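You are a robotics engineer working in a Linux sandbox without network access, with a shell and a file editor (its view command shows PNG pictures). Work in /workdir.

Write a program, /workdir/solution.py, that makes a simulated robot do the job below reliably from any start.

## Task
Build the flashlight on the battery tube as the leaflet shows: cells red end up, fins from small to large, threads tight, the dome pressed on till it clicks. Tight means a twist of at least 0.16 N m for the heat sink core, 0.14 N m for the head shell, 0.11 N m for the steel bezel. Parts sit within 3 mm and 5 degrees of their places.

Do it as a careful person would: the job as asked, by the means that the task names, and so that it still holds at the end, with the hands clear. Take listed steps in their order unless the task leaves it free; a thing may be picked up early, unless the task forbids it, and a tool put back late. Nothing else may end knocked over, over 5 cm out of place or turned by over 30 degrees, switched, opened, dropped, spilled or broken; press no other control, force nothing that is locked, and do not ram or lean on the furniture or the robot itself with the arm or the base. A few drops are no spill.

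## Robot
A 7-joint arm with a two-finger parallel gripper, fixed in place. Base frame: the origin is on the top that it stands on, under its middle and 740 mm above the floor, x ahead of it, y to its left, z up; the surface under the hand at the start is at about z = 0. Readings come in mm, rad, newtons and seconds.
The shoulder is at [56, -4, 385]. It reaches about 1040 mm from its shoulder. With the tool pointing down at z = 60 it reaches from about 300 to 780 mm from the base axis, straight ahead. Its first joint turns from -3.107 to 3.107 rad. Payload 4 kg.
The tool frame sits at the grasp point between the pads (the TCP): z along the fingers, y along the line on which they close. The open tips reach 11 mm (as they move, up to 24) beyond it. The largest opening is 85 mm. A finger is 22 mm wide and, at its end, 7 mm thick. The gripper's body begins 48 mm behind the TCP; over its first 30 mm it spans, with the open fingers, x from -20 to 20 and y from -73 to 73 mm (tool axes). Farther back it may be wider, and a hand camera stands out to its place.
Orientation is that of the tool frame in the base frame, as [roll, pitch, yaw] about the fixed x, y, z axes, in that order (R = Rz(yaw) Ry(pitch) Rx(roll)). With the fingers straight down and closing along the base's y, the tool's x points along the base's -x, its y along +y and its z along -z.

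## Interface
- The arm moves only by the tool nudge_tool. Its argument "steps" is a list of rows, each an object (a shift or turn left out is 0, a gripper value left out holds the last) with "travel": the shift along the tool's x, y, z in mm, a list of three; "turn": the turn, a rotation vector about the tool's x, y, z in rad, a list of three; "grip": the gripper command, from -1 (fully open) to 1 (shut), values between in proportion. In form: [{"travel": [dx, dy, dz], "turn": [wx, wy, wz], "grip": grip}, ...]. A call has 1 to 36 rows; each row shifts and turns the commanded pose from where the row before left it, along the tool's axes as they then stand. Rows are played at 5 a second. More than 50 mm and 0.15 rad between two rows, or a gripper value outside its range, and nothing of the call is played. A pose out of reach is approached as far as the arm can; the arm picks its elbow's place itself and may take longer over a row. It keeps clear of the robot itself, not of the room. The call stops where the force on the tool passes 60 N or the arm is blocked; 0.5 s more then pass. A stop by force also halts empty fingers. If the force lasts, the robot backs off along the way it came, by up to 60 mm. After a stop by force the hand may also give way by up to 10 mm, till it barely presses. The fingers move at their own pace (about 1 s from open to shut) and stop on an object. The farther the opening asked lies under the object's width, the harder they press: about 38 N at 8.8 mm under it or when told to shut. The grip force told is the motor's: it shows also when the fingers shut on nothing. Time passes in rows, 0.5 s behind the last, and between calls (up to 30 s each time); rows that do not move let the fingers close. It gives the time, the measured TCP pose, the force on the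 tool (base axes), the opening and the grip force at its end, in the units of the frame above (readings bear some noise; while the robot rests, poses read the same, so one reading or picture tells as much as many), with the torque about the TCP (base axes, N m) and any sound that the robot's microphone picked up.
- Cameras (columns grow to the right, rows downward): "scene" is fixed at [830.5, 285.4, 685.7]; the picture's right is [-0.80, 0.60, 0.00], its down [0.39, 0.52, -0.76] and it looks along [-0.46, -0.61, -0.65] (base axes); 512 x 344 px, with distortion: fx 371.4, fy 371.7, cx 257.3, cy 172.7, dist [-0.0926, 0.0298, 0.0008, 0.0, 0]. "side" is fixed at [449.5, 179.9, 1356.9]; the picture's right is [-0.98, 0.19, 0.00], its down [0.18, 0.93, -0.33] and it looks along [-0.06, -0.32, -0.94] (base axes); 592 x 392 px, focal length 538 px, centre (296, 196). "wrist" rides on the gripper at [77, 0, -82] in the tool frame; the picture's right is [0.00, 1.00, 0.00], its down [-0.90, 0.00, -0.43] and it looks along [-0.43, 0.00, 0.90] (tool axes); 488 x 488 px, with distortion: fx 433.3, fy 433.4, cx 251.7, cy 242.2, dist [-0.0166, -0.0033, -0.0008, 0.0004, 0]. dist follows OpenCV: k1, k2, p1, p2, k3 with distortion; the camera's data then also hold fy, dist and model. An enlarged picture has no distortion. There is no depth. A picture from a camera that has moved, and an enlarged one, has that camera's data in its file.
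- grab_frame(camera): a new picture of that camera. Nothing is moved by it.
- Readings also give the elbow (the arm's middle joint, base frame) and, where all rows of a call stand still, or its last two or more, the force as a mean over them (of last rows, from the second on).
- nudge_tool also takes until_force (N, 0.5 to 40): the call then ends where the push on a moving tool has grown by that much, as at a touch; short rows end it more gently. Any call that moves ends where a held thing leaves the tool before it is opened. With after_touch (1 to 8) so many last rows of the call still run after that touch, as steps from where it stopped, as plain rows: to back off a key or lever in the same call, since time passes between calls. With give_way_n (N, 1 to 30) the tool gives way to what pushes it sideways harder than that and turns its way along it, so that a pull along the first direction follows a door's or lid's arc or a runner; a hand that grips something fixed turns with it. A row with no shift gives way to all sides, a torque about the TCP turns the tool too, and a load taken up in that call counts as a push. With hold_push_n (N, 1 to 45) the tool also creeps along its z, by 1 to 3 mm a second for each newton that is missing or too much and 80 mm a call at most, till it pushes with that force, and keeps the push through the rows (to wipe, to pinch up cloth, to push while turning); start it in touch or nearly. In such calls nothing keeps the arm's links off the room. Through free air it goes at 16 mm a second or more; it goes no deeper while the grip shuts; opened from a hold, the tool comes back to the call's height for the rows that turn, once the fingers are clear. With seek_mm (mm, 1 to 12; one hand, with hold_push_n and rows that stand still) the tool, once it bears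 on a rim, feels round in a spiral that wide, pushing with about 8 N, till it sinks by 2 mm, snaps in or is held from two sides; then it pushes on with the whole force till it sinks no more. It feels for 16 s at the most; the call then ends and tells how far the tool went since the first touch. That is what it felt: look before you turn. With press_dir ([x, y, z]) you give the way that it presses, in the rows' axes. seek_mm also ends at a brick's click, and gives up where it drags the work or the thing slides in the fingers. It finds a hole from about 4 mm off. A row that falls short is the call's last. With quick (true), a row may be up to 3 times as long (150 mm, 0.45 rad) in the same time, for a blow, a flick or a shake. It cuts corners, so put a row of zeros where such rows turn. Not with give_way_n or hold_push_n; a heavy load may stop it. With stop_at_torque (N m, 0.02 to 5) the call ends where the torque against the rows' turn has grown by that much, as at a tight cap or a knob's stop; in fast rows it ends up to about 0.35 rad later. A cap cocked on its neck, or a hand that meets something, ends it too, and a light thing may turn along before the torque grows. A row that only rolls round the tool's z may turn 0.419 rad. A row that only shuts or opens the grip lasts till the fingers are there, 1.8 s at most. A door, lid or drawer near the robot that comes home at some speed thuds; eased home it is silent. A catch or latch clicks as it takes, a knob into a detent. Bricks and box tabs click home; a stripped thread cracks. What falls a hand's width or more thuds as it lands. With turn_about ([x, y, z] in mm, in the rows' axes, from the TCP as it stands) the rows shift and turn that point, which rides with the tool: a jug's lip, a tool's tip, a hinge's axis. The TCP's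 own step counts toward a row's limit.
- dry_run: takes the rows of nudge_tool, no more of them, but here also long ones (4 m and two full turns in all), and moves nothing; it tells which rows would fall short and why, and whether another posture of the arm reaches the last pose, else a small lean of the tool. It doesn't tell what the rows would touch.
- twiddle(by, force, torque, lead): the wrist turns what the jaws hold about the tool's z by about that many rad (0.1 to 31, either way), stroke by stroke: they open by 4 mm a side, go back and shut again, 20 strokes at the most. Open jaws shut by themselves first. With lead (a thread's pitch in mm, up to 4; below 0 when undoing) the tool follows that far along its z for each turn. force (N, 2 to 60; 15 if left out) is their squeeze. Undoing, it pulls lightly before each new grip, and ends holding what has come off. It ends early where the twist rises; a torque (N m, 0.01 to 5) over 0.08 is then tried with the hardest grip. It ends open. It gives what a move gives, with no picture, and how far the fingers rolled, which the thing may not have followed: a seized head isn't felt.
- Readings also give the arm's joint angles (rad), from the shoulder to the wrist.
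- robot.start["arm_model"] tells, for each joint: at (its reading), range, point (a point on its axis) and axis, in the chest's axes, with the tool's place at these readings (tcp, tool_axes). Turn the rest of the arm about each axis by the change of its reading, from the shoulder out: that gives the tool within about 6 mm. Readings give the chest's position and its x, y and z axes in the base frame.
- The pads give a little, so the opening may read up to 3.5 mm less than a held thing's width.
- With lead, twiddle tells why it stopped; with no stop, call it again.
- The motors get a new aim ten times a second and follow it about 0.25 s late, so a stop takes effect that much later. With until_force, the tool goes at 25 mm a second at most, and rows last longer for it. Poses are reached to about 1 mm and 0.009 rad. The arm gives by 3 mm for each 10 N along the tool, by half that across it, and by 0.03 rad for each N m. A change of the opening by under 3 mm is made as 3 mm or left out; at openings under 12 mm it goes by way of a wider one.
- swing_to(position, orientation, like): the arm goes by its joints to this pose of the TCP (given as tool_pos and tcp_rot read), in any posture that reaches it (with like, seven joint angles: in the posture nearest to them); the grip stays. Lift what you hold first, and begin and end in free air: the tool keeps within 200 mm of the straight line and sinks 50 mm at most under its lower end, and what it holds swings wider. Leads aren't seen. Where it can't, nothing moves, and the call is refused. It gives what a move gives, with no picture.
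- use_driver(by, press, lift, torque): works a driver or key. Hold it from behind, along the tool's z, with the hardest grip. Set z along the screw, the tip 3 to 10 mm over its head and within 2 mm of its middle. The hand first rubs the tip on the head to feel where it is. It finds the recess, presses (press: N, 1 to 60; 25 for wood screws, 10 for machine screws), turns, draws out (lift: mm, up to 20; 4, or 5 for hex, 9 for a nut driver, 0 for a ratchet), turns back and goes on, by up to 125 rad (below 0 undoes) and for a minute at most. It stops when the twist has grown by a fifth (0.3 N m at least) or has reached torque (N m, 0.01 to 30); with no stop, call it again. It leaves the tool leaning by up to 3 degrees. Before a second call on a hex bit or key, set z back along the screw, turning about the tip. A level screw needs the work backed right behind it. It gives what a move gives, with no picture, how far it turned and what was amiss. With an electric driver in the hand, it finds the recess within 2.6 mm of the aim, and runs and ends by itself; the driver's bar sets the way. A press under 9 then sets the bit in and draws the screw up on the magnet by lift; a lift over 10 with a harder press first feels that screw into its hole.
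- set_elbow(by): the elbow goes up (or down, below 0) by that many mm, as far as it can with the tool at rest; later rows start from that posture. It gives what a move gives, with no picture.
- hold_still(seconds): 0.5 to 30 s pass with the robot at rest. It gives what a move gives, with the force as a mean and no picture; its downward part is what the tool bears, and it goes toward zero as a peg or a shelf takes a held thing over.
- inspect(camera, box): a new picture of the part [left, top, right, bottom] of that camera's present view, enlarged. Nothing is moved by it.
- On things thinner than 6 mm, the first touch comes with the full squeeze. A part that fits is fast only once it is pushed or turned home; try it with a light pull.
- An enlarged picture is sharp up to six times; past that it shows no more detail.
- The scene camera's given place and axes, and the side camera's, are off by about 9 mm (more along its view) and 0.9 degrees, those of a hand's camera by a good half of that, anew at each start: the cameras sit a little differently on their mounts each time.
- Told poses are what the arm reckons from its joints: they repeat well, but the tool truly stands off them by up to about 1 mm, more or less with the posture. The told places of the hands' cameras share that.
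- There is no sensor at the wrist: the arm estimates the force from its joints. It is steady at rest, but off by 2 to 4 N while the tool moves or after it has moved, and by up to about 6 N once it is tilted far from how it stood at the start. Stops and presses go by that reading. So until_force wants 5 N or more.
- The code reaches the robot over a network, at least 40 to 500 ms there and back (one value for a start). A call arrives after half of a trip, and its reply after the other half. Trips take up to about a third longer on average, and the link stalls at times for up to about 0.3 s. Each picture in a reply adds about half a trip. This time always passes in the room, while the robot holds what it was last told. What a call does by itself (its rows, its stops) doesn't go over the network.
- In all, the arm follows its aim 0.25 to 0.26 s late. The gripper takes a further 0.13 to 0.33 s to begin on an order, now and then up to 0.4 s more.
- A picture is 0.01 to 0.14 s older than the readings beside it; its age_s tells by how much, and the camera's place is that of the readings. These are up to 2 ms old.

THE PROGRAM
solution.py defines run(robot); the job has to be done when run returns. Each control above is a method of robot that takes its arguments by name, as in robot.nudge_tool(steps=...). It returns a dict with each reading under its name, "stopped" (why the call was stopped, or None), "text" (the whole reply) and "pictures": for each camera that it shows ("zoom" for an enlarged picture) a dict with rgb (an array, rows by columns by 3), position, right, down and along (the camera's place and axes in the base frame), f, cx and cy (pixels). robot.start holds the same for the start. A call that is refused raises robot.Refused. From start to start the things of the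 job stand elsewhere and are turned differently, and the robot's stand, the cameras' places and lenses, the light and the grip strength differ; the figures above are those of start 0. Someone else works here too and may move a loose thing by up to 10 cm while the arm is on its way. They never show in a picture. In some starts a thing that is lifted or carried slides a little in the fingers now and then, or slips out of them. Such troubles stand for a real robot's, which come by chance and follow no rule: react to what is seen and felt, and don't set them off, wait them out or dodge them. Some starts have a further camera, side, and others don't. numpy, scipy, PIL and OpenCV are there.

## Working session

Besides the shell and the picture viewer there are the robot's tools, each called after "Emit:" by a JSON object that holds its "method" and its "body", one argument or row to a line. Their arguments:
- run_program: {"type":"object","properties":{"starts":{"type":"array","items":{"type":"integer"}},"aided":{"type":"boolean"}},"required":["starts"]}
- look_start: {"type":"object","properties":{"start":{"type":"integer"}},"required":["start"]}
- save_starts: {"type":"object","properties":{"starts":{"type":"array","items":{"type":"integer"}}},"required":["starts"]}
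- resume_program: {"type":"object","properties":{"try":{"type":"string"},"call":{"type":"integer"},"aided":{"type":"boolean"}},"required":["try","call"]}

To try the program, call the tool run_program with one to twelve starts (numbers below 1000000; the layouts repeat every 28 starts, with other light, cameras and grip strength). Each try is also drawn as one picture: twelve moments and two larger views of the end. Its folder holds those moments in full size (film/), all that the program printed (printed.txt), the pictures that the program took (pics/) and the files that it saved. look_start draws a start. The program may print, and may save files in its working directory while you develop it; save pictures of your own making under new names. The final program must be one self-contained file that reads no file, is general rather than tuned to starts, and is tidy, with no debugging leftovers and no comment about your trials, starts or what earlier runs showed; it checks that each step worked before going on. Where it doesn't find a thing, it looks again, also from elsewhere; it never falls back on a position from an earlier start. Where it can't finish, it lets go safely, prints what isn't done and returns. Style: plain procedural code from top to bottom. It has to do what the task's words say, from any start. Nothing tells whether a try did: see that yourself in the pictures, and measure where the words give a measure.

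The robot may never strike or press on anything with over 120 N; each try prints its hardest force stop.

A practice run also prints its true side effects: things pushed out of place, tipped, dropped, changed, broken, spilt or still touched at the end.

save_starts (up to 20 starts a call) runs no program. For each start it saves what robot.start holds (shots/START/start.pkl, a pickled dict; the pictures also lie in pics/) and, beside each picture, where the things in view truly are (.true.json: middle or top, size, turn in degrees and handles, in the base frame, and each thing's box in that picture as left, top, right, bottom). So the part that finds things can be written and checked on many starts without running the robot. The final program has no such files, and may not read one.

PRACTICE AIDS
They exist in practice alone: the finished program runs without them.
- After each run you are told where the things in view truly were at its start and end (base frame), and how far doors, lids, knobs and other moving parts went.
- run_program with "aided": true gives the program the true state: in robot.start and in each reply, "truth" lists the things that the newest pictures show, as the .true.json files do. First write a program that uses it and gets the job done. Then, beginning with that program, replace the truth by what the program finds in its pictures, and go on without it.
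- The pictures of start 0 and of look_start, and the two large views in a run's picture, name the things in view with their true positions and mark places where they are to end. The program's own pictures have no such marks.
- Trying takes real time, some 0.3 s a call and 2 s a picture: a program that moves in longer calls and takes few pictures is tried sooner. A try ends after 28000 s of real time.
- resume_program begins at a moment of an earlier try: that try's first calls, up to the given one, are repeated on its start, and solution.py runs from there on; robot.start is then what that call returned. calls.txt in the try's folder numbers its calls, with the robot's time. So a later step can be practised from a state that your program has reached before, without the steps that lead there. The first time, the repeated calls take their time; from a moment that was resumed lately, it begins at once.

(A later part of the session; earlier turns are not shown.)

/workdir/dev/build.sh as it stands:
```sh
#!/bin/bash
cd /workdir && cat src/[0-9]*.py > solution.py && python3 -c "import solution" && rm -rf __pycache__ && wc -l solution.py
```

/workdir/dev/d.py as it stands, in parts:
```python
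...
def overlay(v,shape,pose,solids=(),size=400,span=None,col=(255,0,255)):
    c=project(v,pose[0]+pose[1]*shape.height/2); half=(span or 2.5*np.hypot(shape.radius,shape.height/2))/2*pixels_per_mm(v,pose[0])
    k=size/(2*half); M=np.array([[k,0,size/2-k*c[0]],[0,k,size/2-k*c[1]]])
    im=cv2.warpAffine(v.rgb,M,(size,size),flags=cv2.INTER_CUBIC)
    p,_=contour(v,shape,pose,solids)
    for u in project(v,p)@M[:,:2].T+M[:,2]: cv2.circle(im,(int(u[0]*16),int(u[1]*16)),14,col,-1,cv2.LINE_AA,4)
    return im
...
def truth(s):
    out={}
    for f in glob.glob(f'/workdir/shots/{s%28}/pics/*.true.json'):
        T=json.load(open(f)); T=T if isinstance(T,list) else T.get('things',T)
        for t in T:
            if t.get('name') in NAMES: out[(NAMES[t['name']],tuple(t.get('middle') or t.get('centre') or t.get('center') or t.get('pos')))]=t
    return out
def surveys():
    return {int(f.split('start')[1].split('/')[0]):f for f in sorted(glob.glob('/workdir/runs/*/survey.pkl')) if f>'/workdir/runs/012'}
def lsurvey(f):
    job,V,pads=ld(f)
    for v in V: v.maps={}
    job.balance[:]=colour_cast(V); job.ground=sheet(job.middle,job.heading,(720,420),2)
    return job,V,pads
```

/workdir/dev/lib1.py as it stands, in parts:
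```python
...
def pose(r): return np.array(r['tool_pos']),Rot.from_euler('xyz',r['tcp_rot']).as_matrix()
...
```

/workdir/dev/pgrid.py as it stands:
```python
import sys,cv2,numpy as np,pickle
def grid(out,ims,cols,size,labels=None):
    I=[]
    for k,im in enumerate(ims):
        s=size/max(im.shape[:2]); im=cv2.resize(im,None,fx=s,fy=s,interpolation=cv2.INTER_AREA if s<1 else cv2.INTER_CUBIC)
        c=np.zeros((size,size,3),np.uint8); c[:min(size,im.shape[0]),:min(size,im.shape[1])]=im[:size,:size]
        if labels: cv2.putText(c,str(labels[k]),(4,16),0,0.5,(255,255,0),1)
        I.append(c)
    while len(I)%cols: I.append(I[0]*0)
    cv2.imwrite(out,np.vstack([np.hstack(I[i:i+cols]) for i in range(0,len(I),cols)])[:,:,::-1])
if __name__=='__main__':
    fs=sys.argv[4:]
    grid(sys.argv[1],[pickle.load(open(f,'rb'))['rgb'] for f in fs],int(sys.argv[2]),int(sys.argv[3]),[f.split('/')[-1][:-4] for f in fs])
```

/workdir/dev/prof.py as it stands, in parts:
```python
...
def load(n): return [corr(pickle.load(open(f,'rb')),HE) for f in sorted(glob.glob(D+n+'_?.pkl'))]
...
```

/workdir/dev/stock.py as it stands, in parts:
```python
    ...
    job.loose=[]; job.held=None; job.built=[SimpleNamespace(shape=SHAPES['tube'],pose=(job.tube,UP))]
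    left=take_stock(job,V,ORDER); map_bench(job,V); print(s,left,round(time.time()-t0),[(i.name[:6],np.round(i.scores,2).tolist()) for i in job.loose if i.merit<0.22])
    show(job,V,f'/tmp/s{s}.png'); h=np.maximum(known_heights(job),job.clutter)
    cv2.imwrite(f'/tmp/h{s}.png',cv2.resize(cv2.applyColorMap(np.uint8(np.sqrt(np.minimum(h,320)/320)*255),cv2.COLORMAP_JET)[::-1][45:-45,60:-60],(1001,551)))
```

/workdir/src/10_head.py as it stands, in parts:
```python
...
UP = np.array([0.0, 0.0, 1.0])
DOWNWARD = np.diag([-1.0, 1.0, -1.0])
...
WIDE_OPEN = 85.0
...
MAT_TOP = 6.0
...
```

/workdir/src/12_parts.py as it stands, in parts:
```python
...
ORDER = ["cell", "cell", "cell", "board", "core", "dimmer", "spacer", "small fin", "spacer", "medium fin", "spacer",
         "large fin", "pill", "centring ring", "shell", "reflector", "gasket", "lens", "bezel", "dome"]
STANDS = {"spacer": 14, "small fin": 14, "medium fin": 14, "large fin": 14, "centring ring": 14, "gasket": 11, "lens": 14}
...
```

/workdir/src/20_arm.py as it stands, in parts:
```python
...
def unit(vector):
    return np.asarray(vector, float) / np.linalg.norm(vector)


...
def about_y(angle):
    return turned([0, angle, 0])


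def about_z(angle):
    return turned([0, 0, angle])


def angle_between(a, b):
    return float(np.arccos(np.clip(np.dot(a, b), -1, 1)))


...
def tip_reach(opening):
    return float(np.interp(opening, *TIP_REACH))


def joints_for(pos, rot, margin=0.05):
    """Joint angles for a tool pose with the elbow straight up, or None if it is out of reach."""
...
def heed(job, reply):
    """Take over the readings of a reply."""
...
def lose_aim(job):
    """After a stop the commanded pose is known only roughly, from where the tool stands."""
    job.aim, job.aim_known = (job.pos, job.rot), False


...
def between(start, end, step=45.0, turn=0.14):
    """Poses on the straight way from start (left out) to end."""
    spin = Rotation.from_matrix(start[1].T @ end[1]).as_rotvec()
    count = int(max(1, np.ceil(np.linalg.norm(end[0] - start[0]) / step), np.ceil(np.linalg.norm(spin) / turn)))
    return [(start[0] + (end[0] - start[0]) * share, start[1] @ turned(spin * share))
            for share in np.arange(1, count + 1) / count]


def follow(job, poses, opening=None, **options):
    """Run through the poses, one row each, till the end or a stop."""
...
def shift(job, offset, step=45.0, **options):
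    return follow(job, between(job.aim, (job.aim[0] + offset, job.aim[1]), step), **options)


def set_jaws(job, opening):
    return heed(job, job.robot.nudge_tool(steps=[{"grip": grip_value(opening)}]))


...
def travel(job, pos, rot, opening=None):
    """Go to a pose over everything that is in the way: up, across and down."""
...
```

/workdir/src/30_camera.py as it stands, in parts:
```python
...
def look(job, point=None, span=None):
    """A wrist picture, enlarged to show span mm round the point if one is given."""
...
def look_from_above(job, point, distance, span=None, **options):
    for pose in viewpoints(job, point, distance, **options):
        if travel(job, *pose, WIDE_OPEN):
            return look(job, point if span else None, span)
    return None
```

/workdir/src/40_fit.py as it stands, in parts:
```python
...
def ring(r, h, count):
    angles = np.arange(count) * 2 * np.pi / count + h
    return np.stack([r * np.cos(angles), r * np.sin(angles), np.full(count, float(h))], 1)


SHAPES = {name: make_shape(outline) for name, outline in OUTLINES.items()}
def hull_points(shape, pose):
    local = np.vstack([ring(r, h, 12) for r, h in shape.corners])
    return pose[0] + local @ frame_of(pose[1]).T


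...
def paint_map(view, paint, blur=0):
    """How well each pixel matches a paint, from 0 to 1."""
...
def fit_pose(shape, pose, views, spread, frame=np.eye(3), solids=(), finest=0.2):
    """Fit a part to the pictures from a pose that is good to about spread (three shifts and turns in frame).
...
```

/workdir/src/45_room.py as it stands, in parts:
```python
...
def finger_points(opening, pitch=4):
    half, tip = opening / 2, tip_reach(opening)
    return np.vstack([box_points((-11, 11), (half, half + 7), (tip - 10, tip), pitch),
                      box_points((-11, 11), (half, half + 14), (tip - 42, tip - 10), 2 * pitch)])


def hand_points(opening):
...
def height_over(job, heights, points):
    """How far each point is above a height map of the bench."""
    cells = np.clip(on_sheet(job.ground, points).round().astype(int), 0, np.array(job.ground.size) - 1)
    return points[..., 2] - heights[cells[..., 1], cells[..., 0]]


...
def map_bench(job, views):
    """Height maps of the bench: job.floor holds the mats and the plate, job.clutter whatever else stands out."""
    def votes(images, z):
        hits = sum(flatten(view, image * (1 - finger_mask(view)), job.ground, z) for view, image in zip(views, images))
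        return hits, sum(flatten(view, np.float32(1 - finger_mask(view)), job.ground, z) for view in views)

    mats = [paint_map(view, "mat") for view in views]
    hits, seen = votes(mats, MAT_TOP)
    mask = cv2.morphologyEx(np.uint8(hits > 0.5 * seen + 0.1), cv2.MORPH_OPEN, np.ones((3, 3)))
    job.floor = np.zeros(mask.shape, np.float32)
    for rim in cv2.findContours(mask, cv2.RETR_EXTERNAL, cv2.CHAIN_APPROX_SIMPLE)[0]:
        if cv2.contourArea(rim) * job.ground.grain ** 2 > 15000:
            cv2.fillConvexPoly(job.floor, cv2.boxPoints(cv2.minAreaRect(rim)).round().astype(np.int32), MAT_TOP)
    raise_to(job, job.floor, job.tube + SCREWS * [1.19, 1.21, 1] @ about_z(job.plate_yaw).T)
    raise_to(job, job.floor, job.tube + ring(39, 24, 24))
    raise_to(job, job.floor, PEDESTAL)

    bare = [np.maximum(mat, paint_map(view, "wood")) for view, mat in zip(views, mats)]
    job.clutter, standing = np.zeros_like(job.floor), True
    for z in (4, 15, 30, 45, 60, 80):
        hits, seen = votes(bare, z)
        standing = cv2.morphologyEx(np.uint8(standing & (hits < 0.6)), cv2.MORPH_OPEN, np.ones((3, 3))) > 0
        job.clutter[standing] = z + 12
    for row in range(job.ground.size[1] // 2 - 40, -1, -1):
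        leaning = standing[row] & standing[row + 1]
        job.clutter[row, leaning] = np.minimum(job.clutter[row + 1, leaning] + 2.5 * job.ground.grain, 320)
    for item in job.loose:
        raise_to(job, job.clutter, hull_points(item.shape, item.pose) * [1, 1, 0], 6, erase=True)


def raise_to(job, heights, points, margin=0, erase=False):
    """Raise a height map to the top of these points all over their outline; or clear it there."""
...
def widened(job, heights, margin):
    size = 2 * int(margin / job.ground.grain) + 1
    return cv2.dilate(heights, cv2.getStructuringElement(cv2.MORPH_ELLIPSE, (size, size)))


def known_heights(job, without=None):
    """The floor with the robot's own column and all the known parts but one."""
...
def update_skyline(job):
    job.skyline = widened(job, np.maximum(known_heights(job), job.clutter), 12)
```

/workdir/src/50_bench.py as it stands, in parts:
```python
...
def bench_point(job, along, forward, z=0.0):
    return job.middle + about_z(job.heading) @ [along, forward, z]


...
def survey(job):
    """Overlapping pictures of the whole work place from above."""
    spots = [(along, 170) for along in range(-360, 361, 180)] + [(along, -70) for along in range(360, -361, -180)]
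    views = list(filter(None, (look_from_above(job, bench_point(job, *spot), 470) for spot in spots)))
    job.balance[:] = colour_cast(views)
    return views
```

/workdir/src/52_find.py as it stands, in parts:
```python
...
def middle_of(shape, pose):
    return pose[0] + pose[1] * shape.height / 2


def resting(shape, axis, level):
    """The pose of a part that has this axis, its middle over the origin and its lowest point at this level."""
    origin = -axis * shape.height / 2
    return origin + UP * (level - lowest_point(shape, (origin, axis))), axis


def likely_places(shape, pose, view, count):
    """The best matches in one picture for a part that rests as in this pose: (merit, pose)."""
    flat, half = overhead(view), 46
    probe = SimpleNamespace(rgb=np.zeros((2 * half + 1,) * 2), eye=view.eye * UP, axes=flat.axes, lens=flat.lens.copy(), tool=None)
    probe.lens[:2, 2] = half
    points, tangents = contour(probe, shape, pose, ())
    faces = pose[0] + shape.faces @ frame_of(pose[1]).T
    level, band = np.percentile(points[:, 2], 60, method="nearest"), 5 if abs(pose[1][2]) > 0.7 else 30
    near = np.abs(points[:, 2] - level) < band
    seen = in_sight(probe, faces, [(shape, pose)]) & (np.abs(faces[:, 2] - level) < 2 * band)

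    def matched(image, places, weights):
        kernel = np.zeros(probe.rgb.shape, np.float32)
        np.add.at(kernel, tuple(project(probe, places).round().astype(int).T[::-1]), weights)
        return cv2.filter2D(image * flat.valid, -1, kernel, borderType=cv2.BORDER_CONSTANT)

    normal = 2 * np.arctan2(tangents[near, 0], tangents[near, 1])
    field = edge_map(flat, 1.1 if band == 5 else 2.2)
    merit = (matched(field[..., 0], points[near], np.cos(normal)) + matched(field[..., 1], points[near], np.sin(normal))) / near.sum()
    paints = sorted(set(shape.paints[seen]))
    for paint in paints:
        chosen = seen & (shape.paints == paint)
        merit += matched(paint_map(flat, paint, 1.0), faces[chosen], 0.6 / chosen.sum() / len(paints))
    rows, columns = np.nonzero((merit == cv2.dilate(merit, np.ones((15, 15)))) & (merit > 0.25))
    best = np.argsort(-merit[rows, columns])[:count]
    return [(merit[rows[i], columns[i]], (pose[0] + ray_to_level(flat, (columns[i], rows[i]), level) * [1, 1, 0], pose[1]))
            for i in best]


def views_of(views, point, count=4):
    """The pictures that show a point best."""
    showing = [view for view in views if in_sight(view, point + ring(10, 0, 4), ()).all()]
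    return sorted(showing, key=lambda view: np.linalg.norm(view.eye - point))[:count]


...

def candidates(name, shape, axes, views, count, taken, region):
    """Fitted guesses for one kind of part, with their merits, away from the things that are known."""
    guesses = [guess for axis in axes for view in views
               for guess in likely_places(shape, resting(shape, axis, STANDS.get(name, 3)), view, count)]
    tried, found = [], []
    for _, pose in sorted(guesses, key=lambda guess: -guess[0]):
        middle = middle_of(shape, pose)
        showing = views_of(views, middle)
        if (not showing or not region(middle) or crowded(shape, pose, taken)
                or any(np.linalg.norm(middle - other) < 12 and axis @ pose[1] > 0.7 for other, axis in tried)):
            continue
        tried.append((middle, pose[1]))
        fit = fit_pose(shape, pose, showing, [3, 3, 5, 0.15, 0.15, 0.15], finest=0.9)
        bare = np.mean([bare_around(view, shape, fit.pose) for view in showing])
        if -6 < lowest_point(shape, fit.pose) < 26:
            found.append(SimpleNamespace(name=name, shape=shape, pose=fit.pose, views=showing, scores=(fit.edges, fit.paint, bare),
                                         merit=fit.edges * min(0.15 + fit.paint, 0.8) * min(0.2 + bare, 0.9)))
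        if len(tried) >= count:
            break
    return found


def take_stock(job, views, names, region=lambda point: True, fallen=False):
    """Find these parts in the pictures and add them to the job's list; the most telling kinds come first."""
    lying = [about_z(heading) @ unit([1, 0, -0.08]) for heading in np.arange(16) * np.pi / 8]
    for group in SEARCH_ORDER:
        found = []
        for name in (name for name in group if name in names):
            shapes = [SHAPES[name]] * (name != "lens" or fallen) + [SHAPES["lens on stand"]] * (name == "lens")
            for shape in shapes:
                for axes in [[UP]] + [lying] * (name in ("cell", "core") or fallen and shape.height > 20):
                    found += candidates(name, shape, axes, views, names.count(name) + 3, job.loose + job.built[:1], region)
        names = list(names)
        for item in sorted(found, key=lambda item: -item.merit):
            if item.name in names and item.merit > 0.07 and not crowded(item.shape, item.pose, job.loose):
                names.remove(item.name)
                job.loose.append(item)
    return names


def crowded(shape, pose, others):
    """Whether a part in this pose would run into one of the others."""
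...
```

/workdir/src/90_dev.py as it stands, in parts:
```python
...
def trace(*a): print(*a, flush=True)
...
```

View /workdir/dev/a.png

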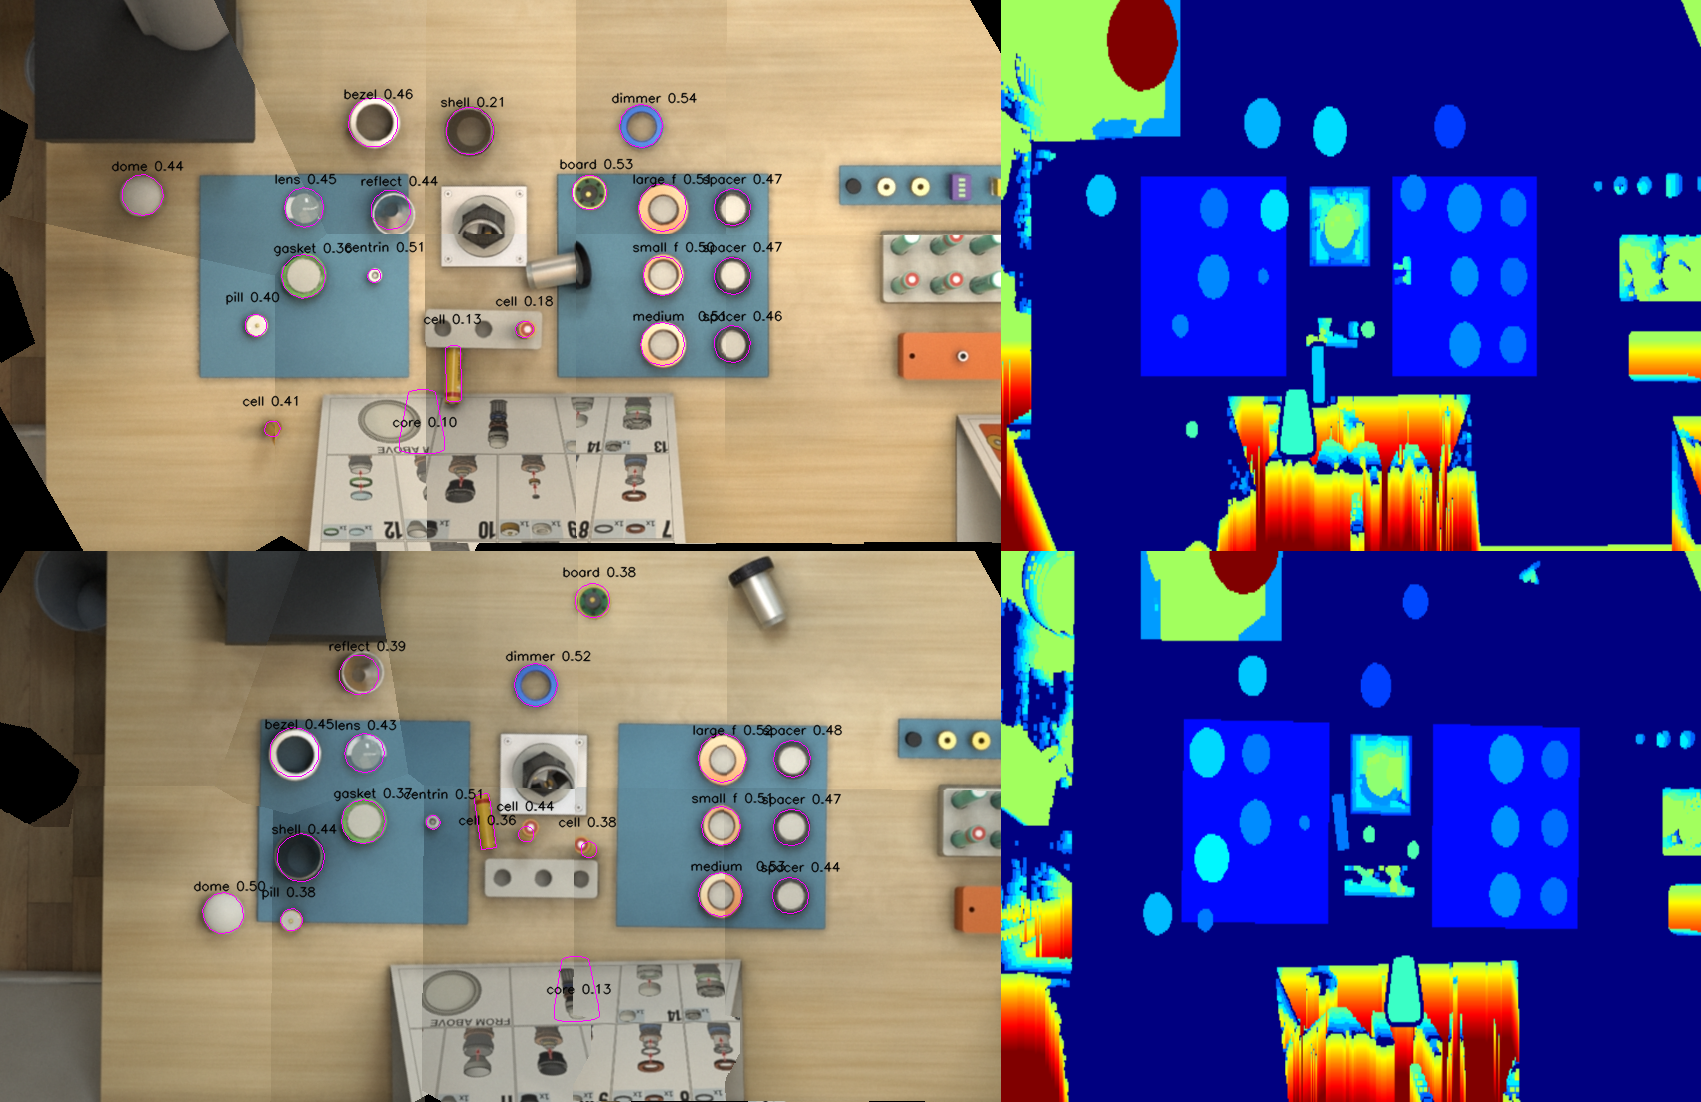

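```bash
cd /workdir; cat > /tmp/t.py <<'E'
from d import *
sh=SHAPES['core']; ims=[]
lying = [about_z(h) @ unit([1, 0, -0.08]) for h in np.arange(16) * np.pi / 8]
for s in (4,20,8,10):
    job,V,pads=lsurvey(surveys()[s])
    t=[t for (n,_),t in truth(s).items() if n=='core'][0]; print(s,t)
    c=np.array(t['centre']); vs=views_of(V,c)
    g=sorted([g for a in lying for v in vs for g in likely_places(sh,resting(sh,a,3),v,8) if np.linalg.norm((middle_of(sh,g[1])-c)[:2])<25],key=lambda g:-g[0])
    print([ (round(float(m),2),(middle_of(sh,p)-c).round(),p[1].round(2)) for m,p in g[:3]])
    allg=sorted([g[0] for a in lying for v in V for g in likely_places(sh,resting(sh,a,3),v,4)])[::-1]; print(np.round(allg[:40:4],2))
    f=fit_pose(sh,g[0][1],vs,[3,3,5,.15,.15,.15],finest=.9); print(f)
    ims+=[overlay(v,sh,f.pose,size=300) for v in (vs*3)[:3]]
cv2.imwrite('dev/a.png',np.vstack([np.hstack(ims[i:i+6]) for i in (0,6)])[...,::-1])
E
dev/py /tmp/t.py
```

```text
Traceback (most recent call last):
  File "/tmp/t.py", line 6, in <module>
    t=[t for (n,_),t in truth(s).items() if n=='core'][0]; print(s,t)
      ~~~~~~~~~~~~~~~~~~~~~~~~~~~~~~~~~~~~~~~~~~~~~~~~^^^
IndexError: list index out of range
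```

View /workdir/dev/a.png

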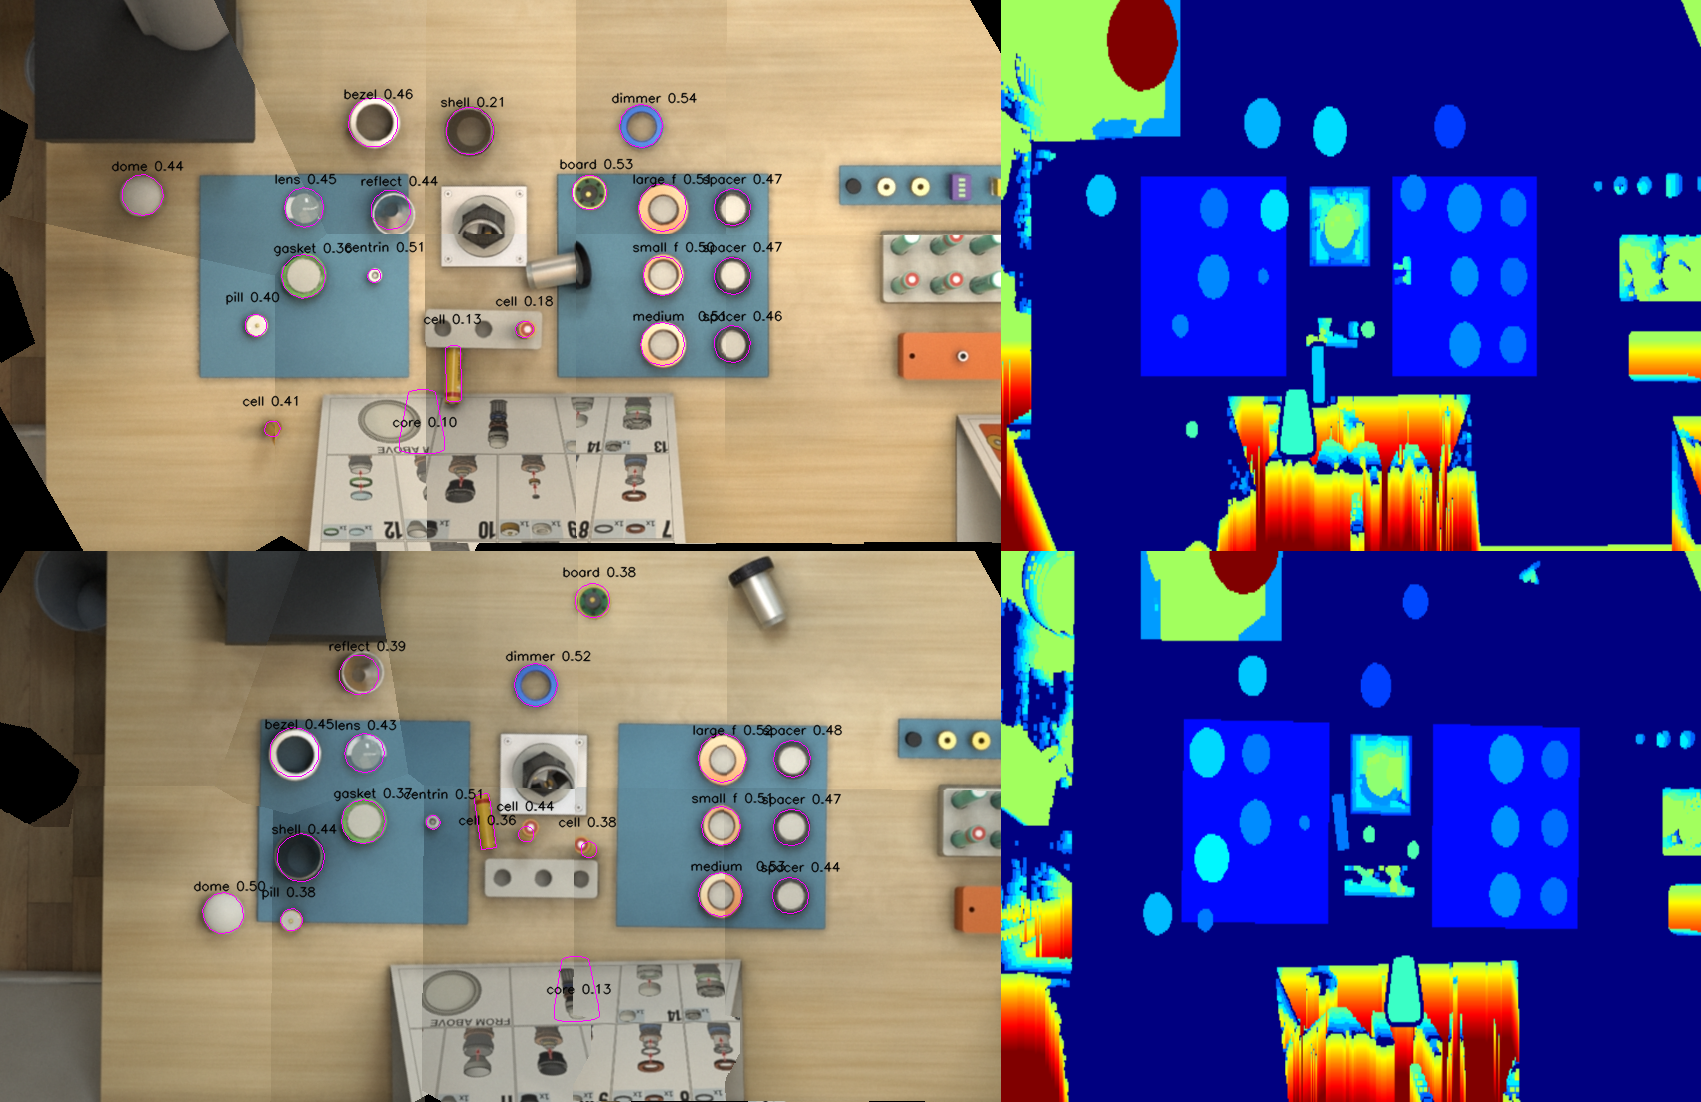

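```bash
cd /workdir; python3 - <<'E'
import json,glob
for s in range(28):
    for f in sorted(glob.glob(f'shots/{s}/pics/*.true.json')):
        T=json.load(open(f)); T=T if isinstance(T,list) else T.get('things',T)
        c=[t for t in T if 'core' in t['name']]
        if c: print(s,{k:v for k,v in c[0].items() if k not in('name','box')}); break
    else: print(s,'none')
E
```

```text
0 {'centre': [503.0, -205.0, 25.0], 'size': [54.0, 54.0, 71.0], 'yaw': 106.0, 'tilt': 106, 'foot_top_z': [-21.0, 72.0]}
1 none
2 {'centre': [524.0, -446.0, 25.0], 'size': [54.0, 54.0, 71.0], 'yaw': 95.0, 'tilt': 94, 'foot_top_z': [-4.0, 55.0]}
3 {'centre': [568.0, -222.0, 29.0], 'size': [54.0, 54.0, 71.0], 'yaw': -103.0, 'tilt': 100, 'foot_top_z': [-4.0, 62.0]}
4 none
5 {'centre': [570.0, -332.0, 29.0], 'size': [54.0, 54.0, 71.0], 'yaw': 171.0, 'tilt': 100, 'foot_top_z': [-4.0, 62.0]}
6 none
7 none
8 none
9 none
10 none
11 none
12 none
13 none
14 {'centre': [562.0, -339.0, 42.0], 'size': [54.0, 54.0, 71.0], 'yaw': -172.0, 'tilt': 0, 'foot_top_z': [6.0, 77.0]}
15 none
16 none
17 none
18 none
19 none
20 none
21 none
22 {'centre': [469.0, -303.0, 29.0], 'size': [54.0, 54.0, 71.0], 'yaw': -172.0, 'tilt': 100, 'foot_top_z': [-4.0, 62.0]}
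23 {'centre': [594.0, 175.0, 29.0], 'size': [54.0, 54.0, 71.0], 'yaw': -45.0, 'tilt': 100, 'foot_top_z': [-4.0, 62.0]}
24 none
25 none
26 {'centre': [522.0, -304.0, 29.0], 'size': [54.0, 54.0, 71.0], 'yaw': -121.0, 'tilt': 100, 'foot_top_z': [-4.0, 62.0]}
27 none
```

```bash
cd /workdir; cat > /tmp/t.py <<'E'
from d import *
sh=SHAPES['core']; ims=[]
lying = [about_z(h) @ unit([1, 0, -0.17]) for h in np.arange(16) * np.pi / 8]
for s,px in ((4,(558,268)),(20,(758,42))):
    job,V,pads=lsurvey(surveys()[s])
    c=bench_point(job,(px[0]-500)*1.2,(275-px[1])*1.2,25); vs=views_of(V,c)
    g=sorted([g for a in lying for v in vs for g in likely_places(sh,resting(sh,a,3),v,8) if np.linalg.norm((middle_of(sh,g[1])-c)[:2])<30],key=lambda g:-g[0])
    print([ (round(float(m),2),(middle_of(sh,p)-c).round(),p[1].round(2)) for m,p in g[:3]])
    allg=sorted([g[0] for a in lying for v in V for g in likely_places(sh,resting(sh,a,3),v,4)])[::-1]; print(np.round(allg[:40:4],2))
    f=fit_pose(sh,g[0][1],vs,[3,3,5,.15,.15,.15],finest=.9); print(f)
    ims+=[overlay(v,sh,f.pose,size=300) for v in (vs*3)[:3]]
cv2.imwrite('dev/a.png',np.hstack(ims)[...,::-1])
E
dev/py /tmp/t.py
```

```text
[(0.86, array([-1., -2.,  1.]), array([-0.99,  0.  , -0.17])), (0.82, array([-1., -8.,  1.]), array([-0.91, -0.38, -0.17])), (0.81, array([-2.,  0.,  1.]), array([-0.99,  0.  , -0.17]))]
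[0.93 0.88 0.86 0.85 0.85 0.84 0.84 0.83 0.83 0.82]
namespace(pose=(array([ 520.326, -274.286,   35.945]), array([-0.954, -0.13 , -0.268])), edges=np.float64(0.5615210996526162), paint=np.float64(0.7616780647083834))
[(0.84, array([ 1., -7.,  1.]), array([ 0.38, -0.91, -0.17])), (0.79, array([ 4., -6.,  1.]), array([ 0.38, -0.91, -0.17])), (0.6, array([16., -2.,  1.]), array([ 0.38, -0.91, -0.17]))]
[0.89 0.87 0.86 0.85 0.84 0.83 0.82 0.82 0.81 0.8 ]
namespace(pose=(array([540.397, -30.77 ,  28.402]), array([ 0.441, -0.88 , -0.175])), edges=np.float64(0.4723814615653894), paint=np.float64(0.5052767733681002))
```

```bash
cd /workdir; cat > src/60_grasp.py <<'E'


# ---------------------------------------------------------------- taking hold of a part

def grasp_pose(item, yaw, pitch):
    """The tool pose that has the part's axis between the pads, pitched by this much against the fingers."""
    width, height, _ = GRIPS[item.name]
    origin, axis = item.pose
    hinge = unit(np.cross(UP, axis)) if abs(axis[2]) < 0.9999 else about_z(np.arctan2(origin[1], origin[0])) @ [0, 1, 0]
    rot = np.column_stack([np.cross(hinge, axis), hinge, axis]) @ about_z(yaw) @ DOWNWARD @ about_y(pitch)
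    if abs(pitch) < 0.9:
        anchor = np.array([np.clip(-30 * pitch, -7, 7), 0, tip_reach(width)])
        height += (11 - abs(anchor[0])) * abs(np.sin(pitch))
    else:
        anchor = np.array([0, 0, tip_reach(width) - min(width / 2 - 3, 12)])
        height = 0.6 * item.shape.height
    return origin + height * axis - rot @ anchor, rot


def way_out(rot):
    """The steepest direction in which the open fingers come away from a part."""
    return unit(UP - rot[:, 1] * rot[2, 1])


def hindrance(job, maps, points):
    """A cost for how deep and how closely these points come to the things on the bench."""
    return sum(weight * np.clip(0.5 - height_over(job, heights, points).min(), 0, 12) for weight, heights in maps)


def hindrance_maps(job, without=None):
    known = known_heights(job, without)
    return [(3.0, known), (0.5, widened(job, known, 4)), (0.1, widened(job, known, 10)),
            (0.3, job.clutter), (0.05, widened(job, job.clutter, 10))]


def plan_grasp(job, item):
    """The best grasp of a part: (cost, yaw, pitch, opening), straight from above wherever that can be done."""
    maps, width = hindrance_maps(job, item), GRIPS[item.name][0]
    options = [(np.inf, 0, 0, 0)]
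    for opening in (width + 18, width + 8):
        points = np.vstack([finger_points(opening), finger_points(width), hand_points(opening)])
        for pitch in np.radians([0, 7, -7, 14, -14, 22, -22, 32, -32, 45, -45, 58, 68, 78, 88]):
            for yaw in np.arange(24) * np.pi / 12:
                pos, rot = grasp_pose(item, yaw, pitch)
                if rot[2, 2] > -0.45 or abs(rot[2, 1]) > 0.6:
                    continue
                joints = [joints_for(pos + rise * way_out(rot), rot, 0.04) for rise in (0, HOVER)]
                if joints[0] is None or joints[1] is None:
                    continue
                tried = sum(abs(np.sin(yaw - other)) < 0.3 for other in item.failed_yaws)
                cost = (hindrance(job, maps, pos + points @ rot.T) + 3 * abs(pitch) + 2 * (abs(pitch) > SLANT) + 3 * abs(rot[2, 1])
                        + 2 * (1 + rot[2, 2]) + 0.1 * abs(joints[0][6]) + 0.6 * (opening < width + 18) + 1.5 * tried)
                options.append((cost, yaw, pitch, opening))
    return min(options)


def settled(job, item, pose):
    """A nearly upright pose made to stand exactly on the bench, a mat or the part's stand."""
    for level in (0, MAT_TOP, STANDS.get(item.name, 0)):
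        if angle_between(pose[1], UP) < 0.06 and abs(pose[0][2] - level) < 2.5:
            return middle_of(item.shape, pose) * [1, 1, 0] + level * UP, UP
    return pose


def matches(fit):
    return fit.edges * min(0.3 + fit.paint, 1) > 0.25


def look_at(job, shape, pose):
    return look(job, middle_of(shape, pose), 2 * np.hypot(shape.radius, shape.height / 2) + 30)


def measure(job, item):
    """Measure a loose part from close by; False if it is no longer there."""
    view = look_at(job, item.shape, item.pose)
    fit = fit_pose(item.shape, item.pose, [view], [3, 3, 1, 0.04, 0.04, 0.04], finest=0.3)
    if not matches(fit) or np.linalg.norm(fit.pose[0] - item.pose[0]) > 8:
        return False
    if item.views and np.linalg.norm(fit.pose[0] - item.pose[0]) < 4:
        fit = fit_pose(item.shape, fit.pose, [view] + item.views, [1, 1, 1.5, 0.05, 0.05, 0.05], finest=0.3)
    item.pose = fit_pose(item.shape, settled(job, item, fit.pose), [view], [1, 1, 0, 0, 0, 0]).pose
    return True


def held_pose(job):
    origin, axis = job.held.in_hand
    return job.pos + job.rot @ origin, job.rot @ axis


def lower(job, lengths, direction=-UP, force=7):
    """Feel forward by rows of these lengths; True if something was touched."""
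    poses = [(job.aim[0] + direction * length, job.aim[1]) for length in np.cumsum(lengths)]
    return bool(follow(job, poses, until_force=force)["stopped"])


def let_go(job, rise=HOVER):
    """Open the jaws a little and draw them off the part."""
    set_jaws(job, min(job.opening + 12, WIDE_OPEN))
    job.held = None
    shift(job, rise * way_out(job.rot), 20)


def pick_up(job, item):
    """Take a loose part and lift it. Gives "held", "gone" if it is not where it was, or "missed"."""
    cost, yaw, pitch, opening = plan_grasp(job, item)
    if cost == np.inf:
        raise RuntimeError(f"the {item.name} is out of reach")
    pos, rot = grasp_pose(item, yaw, pitch)
    item.failed_yaws.append(yaw)
    if not travel(job, pos + HOVER * way_out(rot), rot, opening):
        return "missed"
    if not measure(job, item):
        return "gone"
    trace("grasp", item.name, item.pose, np.round([cost, yaw, pitch, opening], 2))
    yaw = min(np.arange(72) * np.pi / 36, key=lambda angle: np.abs(grasp_pose(item, angle, pitch)[1] - rot).sum())
    pos, rot = grasp_pose(item, yaw, pitch)
    out = way_out(rot)
    follow(job, between(job.aim, (pos + (HOVER - 15) * out, rot)))
    touched = lower(job, [5] * 6 + [3] * 4, -out, 8)
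    miss = pos - job.pos
    if touched or lower(job, [np.linalg.norm(miss) / 3] * 3, unit(miss), 8):
        shift(job, HOVER * out, 20)
        return "missed"
    width, _, squeeze = GRIPS[item.name]
    set_jaws(job, width - squeeze)
    trace("closed", job.opening, width, job.pos - pos)
    if not -min(4.5, squeeze) < job.opening - width < 2.5:
        set_jaws(job, opening)
        shift(job, HOVER * out, 20)
        return "missed"
    origin, axis = job.rot.T @ (item.pose[0] - job.pos), job.rot.T @ item.pose[1]
    item.in_hand, item.gripped, item.failed_yaws = (origin * [1, 0, 1], unit(axis * [1, 0, 1])), job.opening, []
    item.shape, item.views, job.held = SHAPES[item.name], [], item
    job.loose.remove(item)
    update_skyline(job)
    follow(job, [(job.aim[0] + rise * UP, job.aim[1]) for rise in (2, 5, 10, 16, 24, 36, 50)])
    return "held"


def check_hold(job):
    """Measure how the part sits in the fingers; False if it has left them."""
    item = job.held
    if job.opening > item.gripped - 1.5:
        view = look_at(job, item.shape, held_pose(job))
        pos, rot = view.tool
        for spread in ([1, 0.3, 0.6, 0.01, 0.03, 0], [3, 0.5, 3, 0.02, 0.2, 0], [6, 1, 6, 0.03, 0.4, 0]):
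            fit = fit_pose(item.shape, (pos + rot @ item.in_hand[0], rot @ item.in_hand[1]), [view], spread, rot)
            origin, axis = rot.T @ (fit.pose[0] - pos), rot.T @ fit.pose[1]
            trace("in hand", item.name, origin, origin - item.in_hand[0], axis, round(fit.edges, 2), round(fit.paint, 2))
            if matches(fit):
                item.in_hand = (origin * [1, 0, 1], unit(axis * [1, 0, 1]))
                return True
    return False


def upright_pose(job, place, yaw):
    """The tool pose that stands the held part upright on this place."""
    origin, axis = job.held.in_hand
    rot = about_z(yaw) @ DOWNWARD @ about_y(np.arctan2(axis[0], -axis[2]))
    return place - rot @ origin, rot


def yaw_of(rot):
    return np.arctan2(-rot[0, 1], rot[1, 1])


def plan_placing(job, places):
    """The best of these places for the held part, and the hand's yaw there: (cost, place, yaw)."""
    maps = hindrance_maps(job)
    points = np.vstack([finger_points(job.opening + 12, 8), hand_points(job.opening + 12)])
    best = (np.inf, None, None)
    for extra, place in places:
        for yaw in np.arange(24) * np.pi / 12:
            pos, rot = upright_pose(job, place, yaw)
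            joints = [joints_for(pos + rise * UP, rot, 0.1) for rise in (0, HOVER + 20)]
            if joints[0] is not None and joints[1] is not None:
                cost = extra + hindrance(job, maps, pos + points @ rot.T) + 0.1 * np.abs(joints[0] - job.joints).sum() + 0.1 * abs(joints[0][6])
                best = min(best, (cost, place, yaw), key=lambda entry: entry[0])
    return best


def free_places(job):
    """Level, empty places on the bench that the hand reaches from straight above, each with a cost."""
    heights = np.maximum(known_heights(job), job.clutter)
    places = []
    for along in range(-300, 361, 30):
        for forward in range(-60, 241, 30):
            spot = bench_point(job, along, forward)
            levels = [-height_over(job, heights, spot + np.vstack([ring(r, 0, 32) for r in np.arange(reach, 0, -8)])) for reach in (45, 75)]
            if np.ptp(levels[0]) == 0 and levels[0][0] <= MAT_TOP and joints_for(spot + 20 * UP, DOWNWARD, 0.2) is not None:
                places.append((0.02 * np.ptp(levels[1]) + abs(np.linalg.norm(spot) - 480) / 200, spot + levels[0][0] * UP))
    return sorted(places, key=lambda entry: entry[0])[:25]


def bring_over(job, place, yaw):
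    """Carry the held part to stand upright over a place, checking its hold there; False if it is lost."""
    if not travel(job, *upright_pose(job, place + 20 * UP, yaw)) or not check_hold(job):
        return False
    follow(job, between(job.aim, upright_pose(job, place + 8 * UP, yaw), 10, 0.06))
    return True


def stand_up(job):
    """Stand the held part on a free place, so that it can be taken from straight above."""
    item = job.held
    _, place, yaw = plan_placing(job, free_places(job))
    if place is None:
        raise RuntimeError(f"there is no free place for the {item.name}")
    if not bring_over(job, place, yaw):
        return False
    lower(job, [2] * 2 + [1] * 10, force=6)
    item.pose = (held_pose(job)[0] * [1, 1, 0] + place[2] * UP, UP)
    trace("stood", item.name, held_pose(job), place)
    let_go(job)
    job.loose.append(item)
    update_skyline(job)
    return True


def search(job, name, near=None):
    """Look for a part that is not where it was: round that place first, then all over the bench."""
    if near is not None:
        spots = [near * [1, 1, 0] + about_z(job.heading) @ [along, 0, 0] for along in (-50, 50)]
        views = list(filter(None, (look_from_above(job, spot, 430) for spot in spots)))
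        if not take_stock(job, views, [name], lambda point: np.linalg.norm((point - near)[:2]) < 170, fallen=True):
            return
    names = [name] + [item.name for item in job.loose]
    job.loose = []
    views = survey(job)
    map_bench(job, views)
    take_stock(job, views, take_stock(job, views, names), fallen=True)


def fetch(job, name, near=None):
    """Get a part of this kind into the fingers, pointing along them."""
    for _ in range(8):
        items = [item for item in job.loose if item.name == name]
        if not items or near is not None:
            search(job, name, near)
            update_skyline(job)
            near = None
            continue
        item = min(items, key=lambda item: plan_grasp(job, item)[0]) if name == "cell" else items[0]
        result = pick_up(job, item)
        trace("pick", name, result)
        if result == "gone":
            job.loose.remove(item)
            near = item.pose[0]
        elif result == "held":
            if abs(item.in_hand[1][0]) < (0.1 if name in THREADS else SLANT):
                return
            if not stand_up(job):
                near = give_up_hold(job)
    raise RuntimeError(f"the {name} could not be picked up")


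def give_up_hold(job):
    """The part has left the fingers; gives the place to search from."""
    job.held = None
    set_jaws(job, WIDE_OPEN)
    return job.pos
E
cat > src/70_build.py <<'E'


# ---------------------------------------------------------------- building

def line_up(job, place):
    """Bring the held part's underside over the place; the arm misses small moves, so it sinks as it corrects."""
    for _ in range(5):
        miss = (place - held_pose(job)[0]) * [1, 1, 0]
        if np.linalg.norm(miss) < 0.25:
            break
        shift(job, miss - UP)


def insert(job, name, seat):
    """Lower the held part onto its seat and let go of it; False if it is lost on the way."""
    entry, release = SEATS[name][1:]
    over = seat * [1, 1, 0] + entry * UP
    yaw = plan_placing(job, [(0, over + 10 * UP)])[2]
    if not bring_over(job, over + 2 * UP, yaw):
        return False
    line_up(job, over)
    height = held_pose(job)[0][2]
    trace("lined up", name, held_pose(job)[0] - over, held_pose(job)[1])
    slide = max(entry - 5 - release - 4, 0)
    count = int(np.ceil(slide / 4))
    rest = height - slide - release + (2 if release == seat[2] else 0)
    first = min(int(height - entry + 5), int(rest))
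    touched = lower(job, [1] * first + [slide / max(count, 1)] * count + [1] * int(round(rest - first)), force=6)
    trace("lowered", name, touched, held_pose(job)[0] - seat, held_pose(job)[0][2])
    if touched and held_pose(job)[0][2] > release + 2.5 and name not in THREADS:
        heed(job, job.robot.nudge_tool(steps=[{}] * 2, hold_push_n=10, seek_mm=3))
        lose_aim(job)
        trace("sought", held_pose(job)[0] - seat, held_pose(job)[0][2])
    return True


def screw_tight(job, name):
    for _ in range(4):
        reply = heed(job, job.robot.twiddle(by=25, force=25, torque=THREADS[name] * 1.5, lead=1.5))
        lose_aim(job)
        trace("twiddle", reply["text"])
        if reply["stopped"]:
            break


def inspect_seat(job, name, seat):
    shape = SHAPES[name]
    view = look_at(job, shape, (seat, UP))
    fit = fit_pose(shape, (seat, UP), [view], [0.7, 0.7, 4, 0.04, 0.04, 0.04], solids=[(item.shape, item.pose) for item in job.built])
    trace("seat", name, fit.pose[0] - seat, fit.pose[0][2], fit.pose[1], round(fit.edges, 2), round(fit.paint, 2))


def fit_part(job, name, seat):
    near = None
    for _ in range(4):
        fetch(job, name, near)
        if insert(job, name, seat):
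            break
        near = give_up_hold(job)
    if name in THREADS:
        screw_tight(job, name)
    let_go(job)
    inspect_seat(job, name, seat)
    job.built.append(SimpleNamespace(name=name, shape=SHAPES[name], pose=(seat, UP)))
    update_skyline(job)
E
cat >> src/12_parts.py <<'E'

# Per part: its width between the pads, the fingertips' height over its underside, and how far under its width they shut.
GRIPS = {"cell": (18.4, 57, 9), "board": (19.2, 5.5, 9), "core": (34, 40, 9), "dimmer": (51.6, 2, 9), "spacer": (44, 0.7, 9),
         "small fin": (46.8, 1.5, 9), "medium fin": (52.2, 1.5, 9), "large fin": (57.8, 1.5, 9), "pill": (26, 4.5, 9),
         "centring ring": (16, 0.8, 4), "shell": (57.4, 15, 9), "reflector": (47.8, 24, 5), "gasket": (52.4, 2, 4),
         "lens": (47.2, 2.5, 9), "bezel": (59.2, 8, 9), "dome": (48, 10, 5)}
HOVER, SLANT = 60.0, 0.27

# Heights of each part's underside: seated, where it first meets the work, and where the fingers let it go.
SEATS = {"cell": (16, 85.3, 29.5), "board": (81, 85.3, 81), "core": (76.1, 85.3, 76.1), "dimmer": (89.1, 147.1, 89.1),
         "spacer": (99.1, 147.1, 99.1), "small fin": (104.1, 147.1, 104.1), "medium fin": (117.1, 147.1, 117.1),
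         "large fin": (130.1, 147.1, 130.1), "pill": (142, 147.1, 142), "centring ring": (153, 156.5, 153),
         "shell": (138.6, 158, 138.6), "reflector": (153.5, 177, 153.5), "gasket": (182.5, 186, 182.5),
         "lens": (187, 190.3, 187), "bezel": (168.6, 198, 168.6), "dome": (194, 199, 194)}
THREADS = {"core": 0.16, "shell": 0.14, "bezel": 0.11}
E
python3 - <<'E'
p='/workdir/src/52_find.py'
s=open(p).read()
s=s.replace("""    lying = [about_z(heading) @ unit([1, 0, -0.08]) for heading in np.arange(16) * np.pi / 8]
    for group""","""    for group""")
s=s.replace("""            shapes = [SHAPES[name]] * (name""","""            lying = [about_z(heading) @ unit([1, 0, -0.17 * (name == "core")]) for heading in np.arange(16) * np.pi / 8]
            shapes = [SHAPES[name]] * (name""")
s=s.replace("found += candidates(name, shape, axes, views, names.count(name) + 3, job.loose + job.built[:1], region)","found += candidates(job, name, shape, axes, views, names.count(name) + 4, region)")
s=s.replace("def candidates(name, shape, axes, views, count, taken, region):","def candidates(job, name, shape, axes, views, count, region):")
s=s.replace("for guess in likely_places(shape, resting(shape, axis, STANDS.get(name, 3)), view, count)]","for guess in likely_places(shape, resting(shape, axis, STANDS.get(name, 3)), view, 2 * count)]")
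s=s.replace("""        showing = views_of(views, middle)
        if (not showing or not region(middle) or crowded(shape, pose, taken)
                or any(np.linalg.norm(middle - other) < 12 and axis @ pose[1] > 0.7 for other, axis in tried)):
            continue
""","""        if (not region(middle) or height_over(job, job.bulk, middle) < 0 or crowded(shape, pose, job.loose + job.built[:1])
                or any(np.linalg.norm(middle - other) < 12 and axis @ pose[1] > 0.7 for other, axis in tried)):
            continue
        showing = views_of(views, middle)
        if not showing:
            continue
""")
s=s.replace("""scores=(fit.edges, fit.paint, bare),
""","""failed_yaws=[], scores=(fit.edges, fit.paint, bare),
""")
s=s.replace("""                job.loose.append(item)
""","""                item.pose = settled(item, item.pose)
                job.loose.append(item)
                raise_to(job, job.clutter, hull_points(item.shape, item.pose), 8, erase=True)
""")
s=s.replace('''def likely_places(''','''def settled(item, pose):
    """A nearly upright pose made to stand exactly on the bench, a mat or the part's stand."""
    for level in (0, MAT_TOP, STANDS.get(item.name, 0)):
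        if angle_between(pose[1], UP) < 0.06 and abs(pose[0][2] - level) < 2.5:
            return middle_of(item.shape, pose) * [1, 1, 0] + level * UP, UP
    return pose


def likely_places(''')
open(p,'w').write(s)
p='/workdir/src/60_grasp.py'
s=open(p).read()
a=s.index('def settled('); b=s.index('def matches(')
s=s[:a]+s[b:]
s=s.replace("settled(job, item, fit.pose)","settled(item, fit.pose)")
open(p,'w').write(s)
p='/workdir/src/45_room.py'
s=open(p).read()
s=s.replace('''    """Height maps of the bench: job.floor holds the mats and the plate, job.clutter whatever else stands out."""''','''    """Height maps of the bench: floor has the mats and the plate, clutter whatever else stands out, bulk its large areas."""''')
s=s.replace('''    bare = [np.maximum(mat, paint_map(view, "wood")) for view, mat in zip(views, mats)]
''','''    bare = [np.maximum(mat, paint_map(view, "wood")) ** 3 for view, mat in zip(views, mats)]
    hits, seen = votes(bare, 4)
    covered = cv2.morphologyEx(np.uint8(hits < 0.5 * seen), cv2.MORPH_CLOSE, np.ones((3, 3)))
    job.bulk = cv2.morphologyEx(covered, cv2.MORPH_OPEN, np.ones((60, 60))) * 999.0
''')
s=s.replace('''    for item in job.loose:
        raise_to(job, job.clutter, hull_points(item.shape, item.pose) * [1, 1, 0], 6, erase=True)
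''','''    raise_to(job, job.clutter, job.tube + ring(70, 0, 16), erase=True)
''')
open(p,'w').write(s)
p='/workdir/dev/stock.py'
s=open(p).read()
s=s.replace("left=take_stock(job,V,ORDER); map_bench(job,V);","map_bench(job,V); left=take_stock(job,V,ORDER);")
s=s.replace("h=np.maximum(known_heights(job),job.clutter)","h=np.maximum(known_heights(job),job.clutter); e=cv2.morphologyEx(np.uint8(job.bulk>0),cv2.MORPH_GRADIENT,np.ones((3,3)))>0; h[e]=0")
open(p,'w').write(s)
E
dev/build.sh; (dev/py dev/stock.py 4 10 & dev/py dev/stock.py 8 20; wait); python3 -c "
import cv2,numpy as np
cv2.imwrite('/workdir/dev/a.png',cv2.resize(np.vstack([np.hstack([cv2.imread(f'/tmp/s{s}.png'),cv2.resize(cv2.imread(f'/tmp/h{s}.png'),(1001,551))]) for s in (4,20,8,10)]),None,fx=.7,fy=.7,interpolation=cv2.INTER_AREA))"
```

```text
1319 solution.py
8 [] 38 [('shell', [0.6, 0.22, 0.9]), ('cell', [0.45, 0.7, 0.17])]
20 [] 37 []
4 [] 39 [('shell', [0.64, 0.22, 1.0]), ('cell', [0.54, 0.44, 0.37]), ('cell', [0.5, 0.71, 0.18])]
10 [] 37 [('cell', [0.53, 0.42, 0.18]), ('cell', [0.54, 0.3, 0.25])]
```

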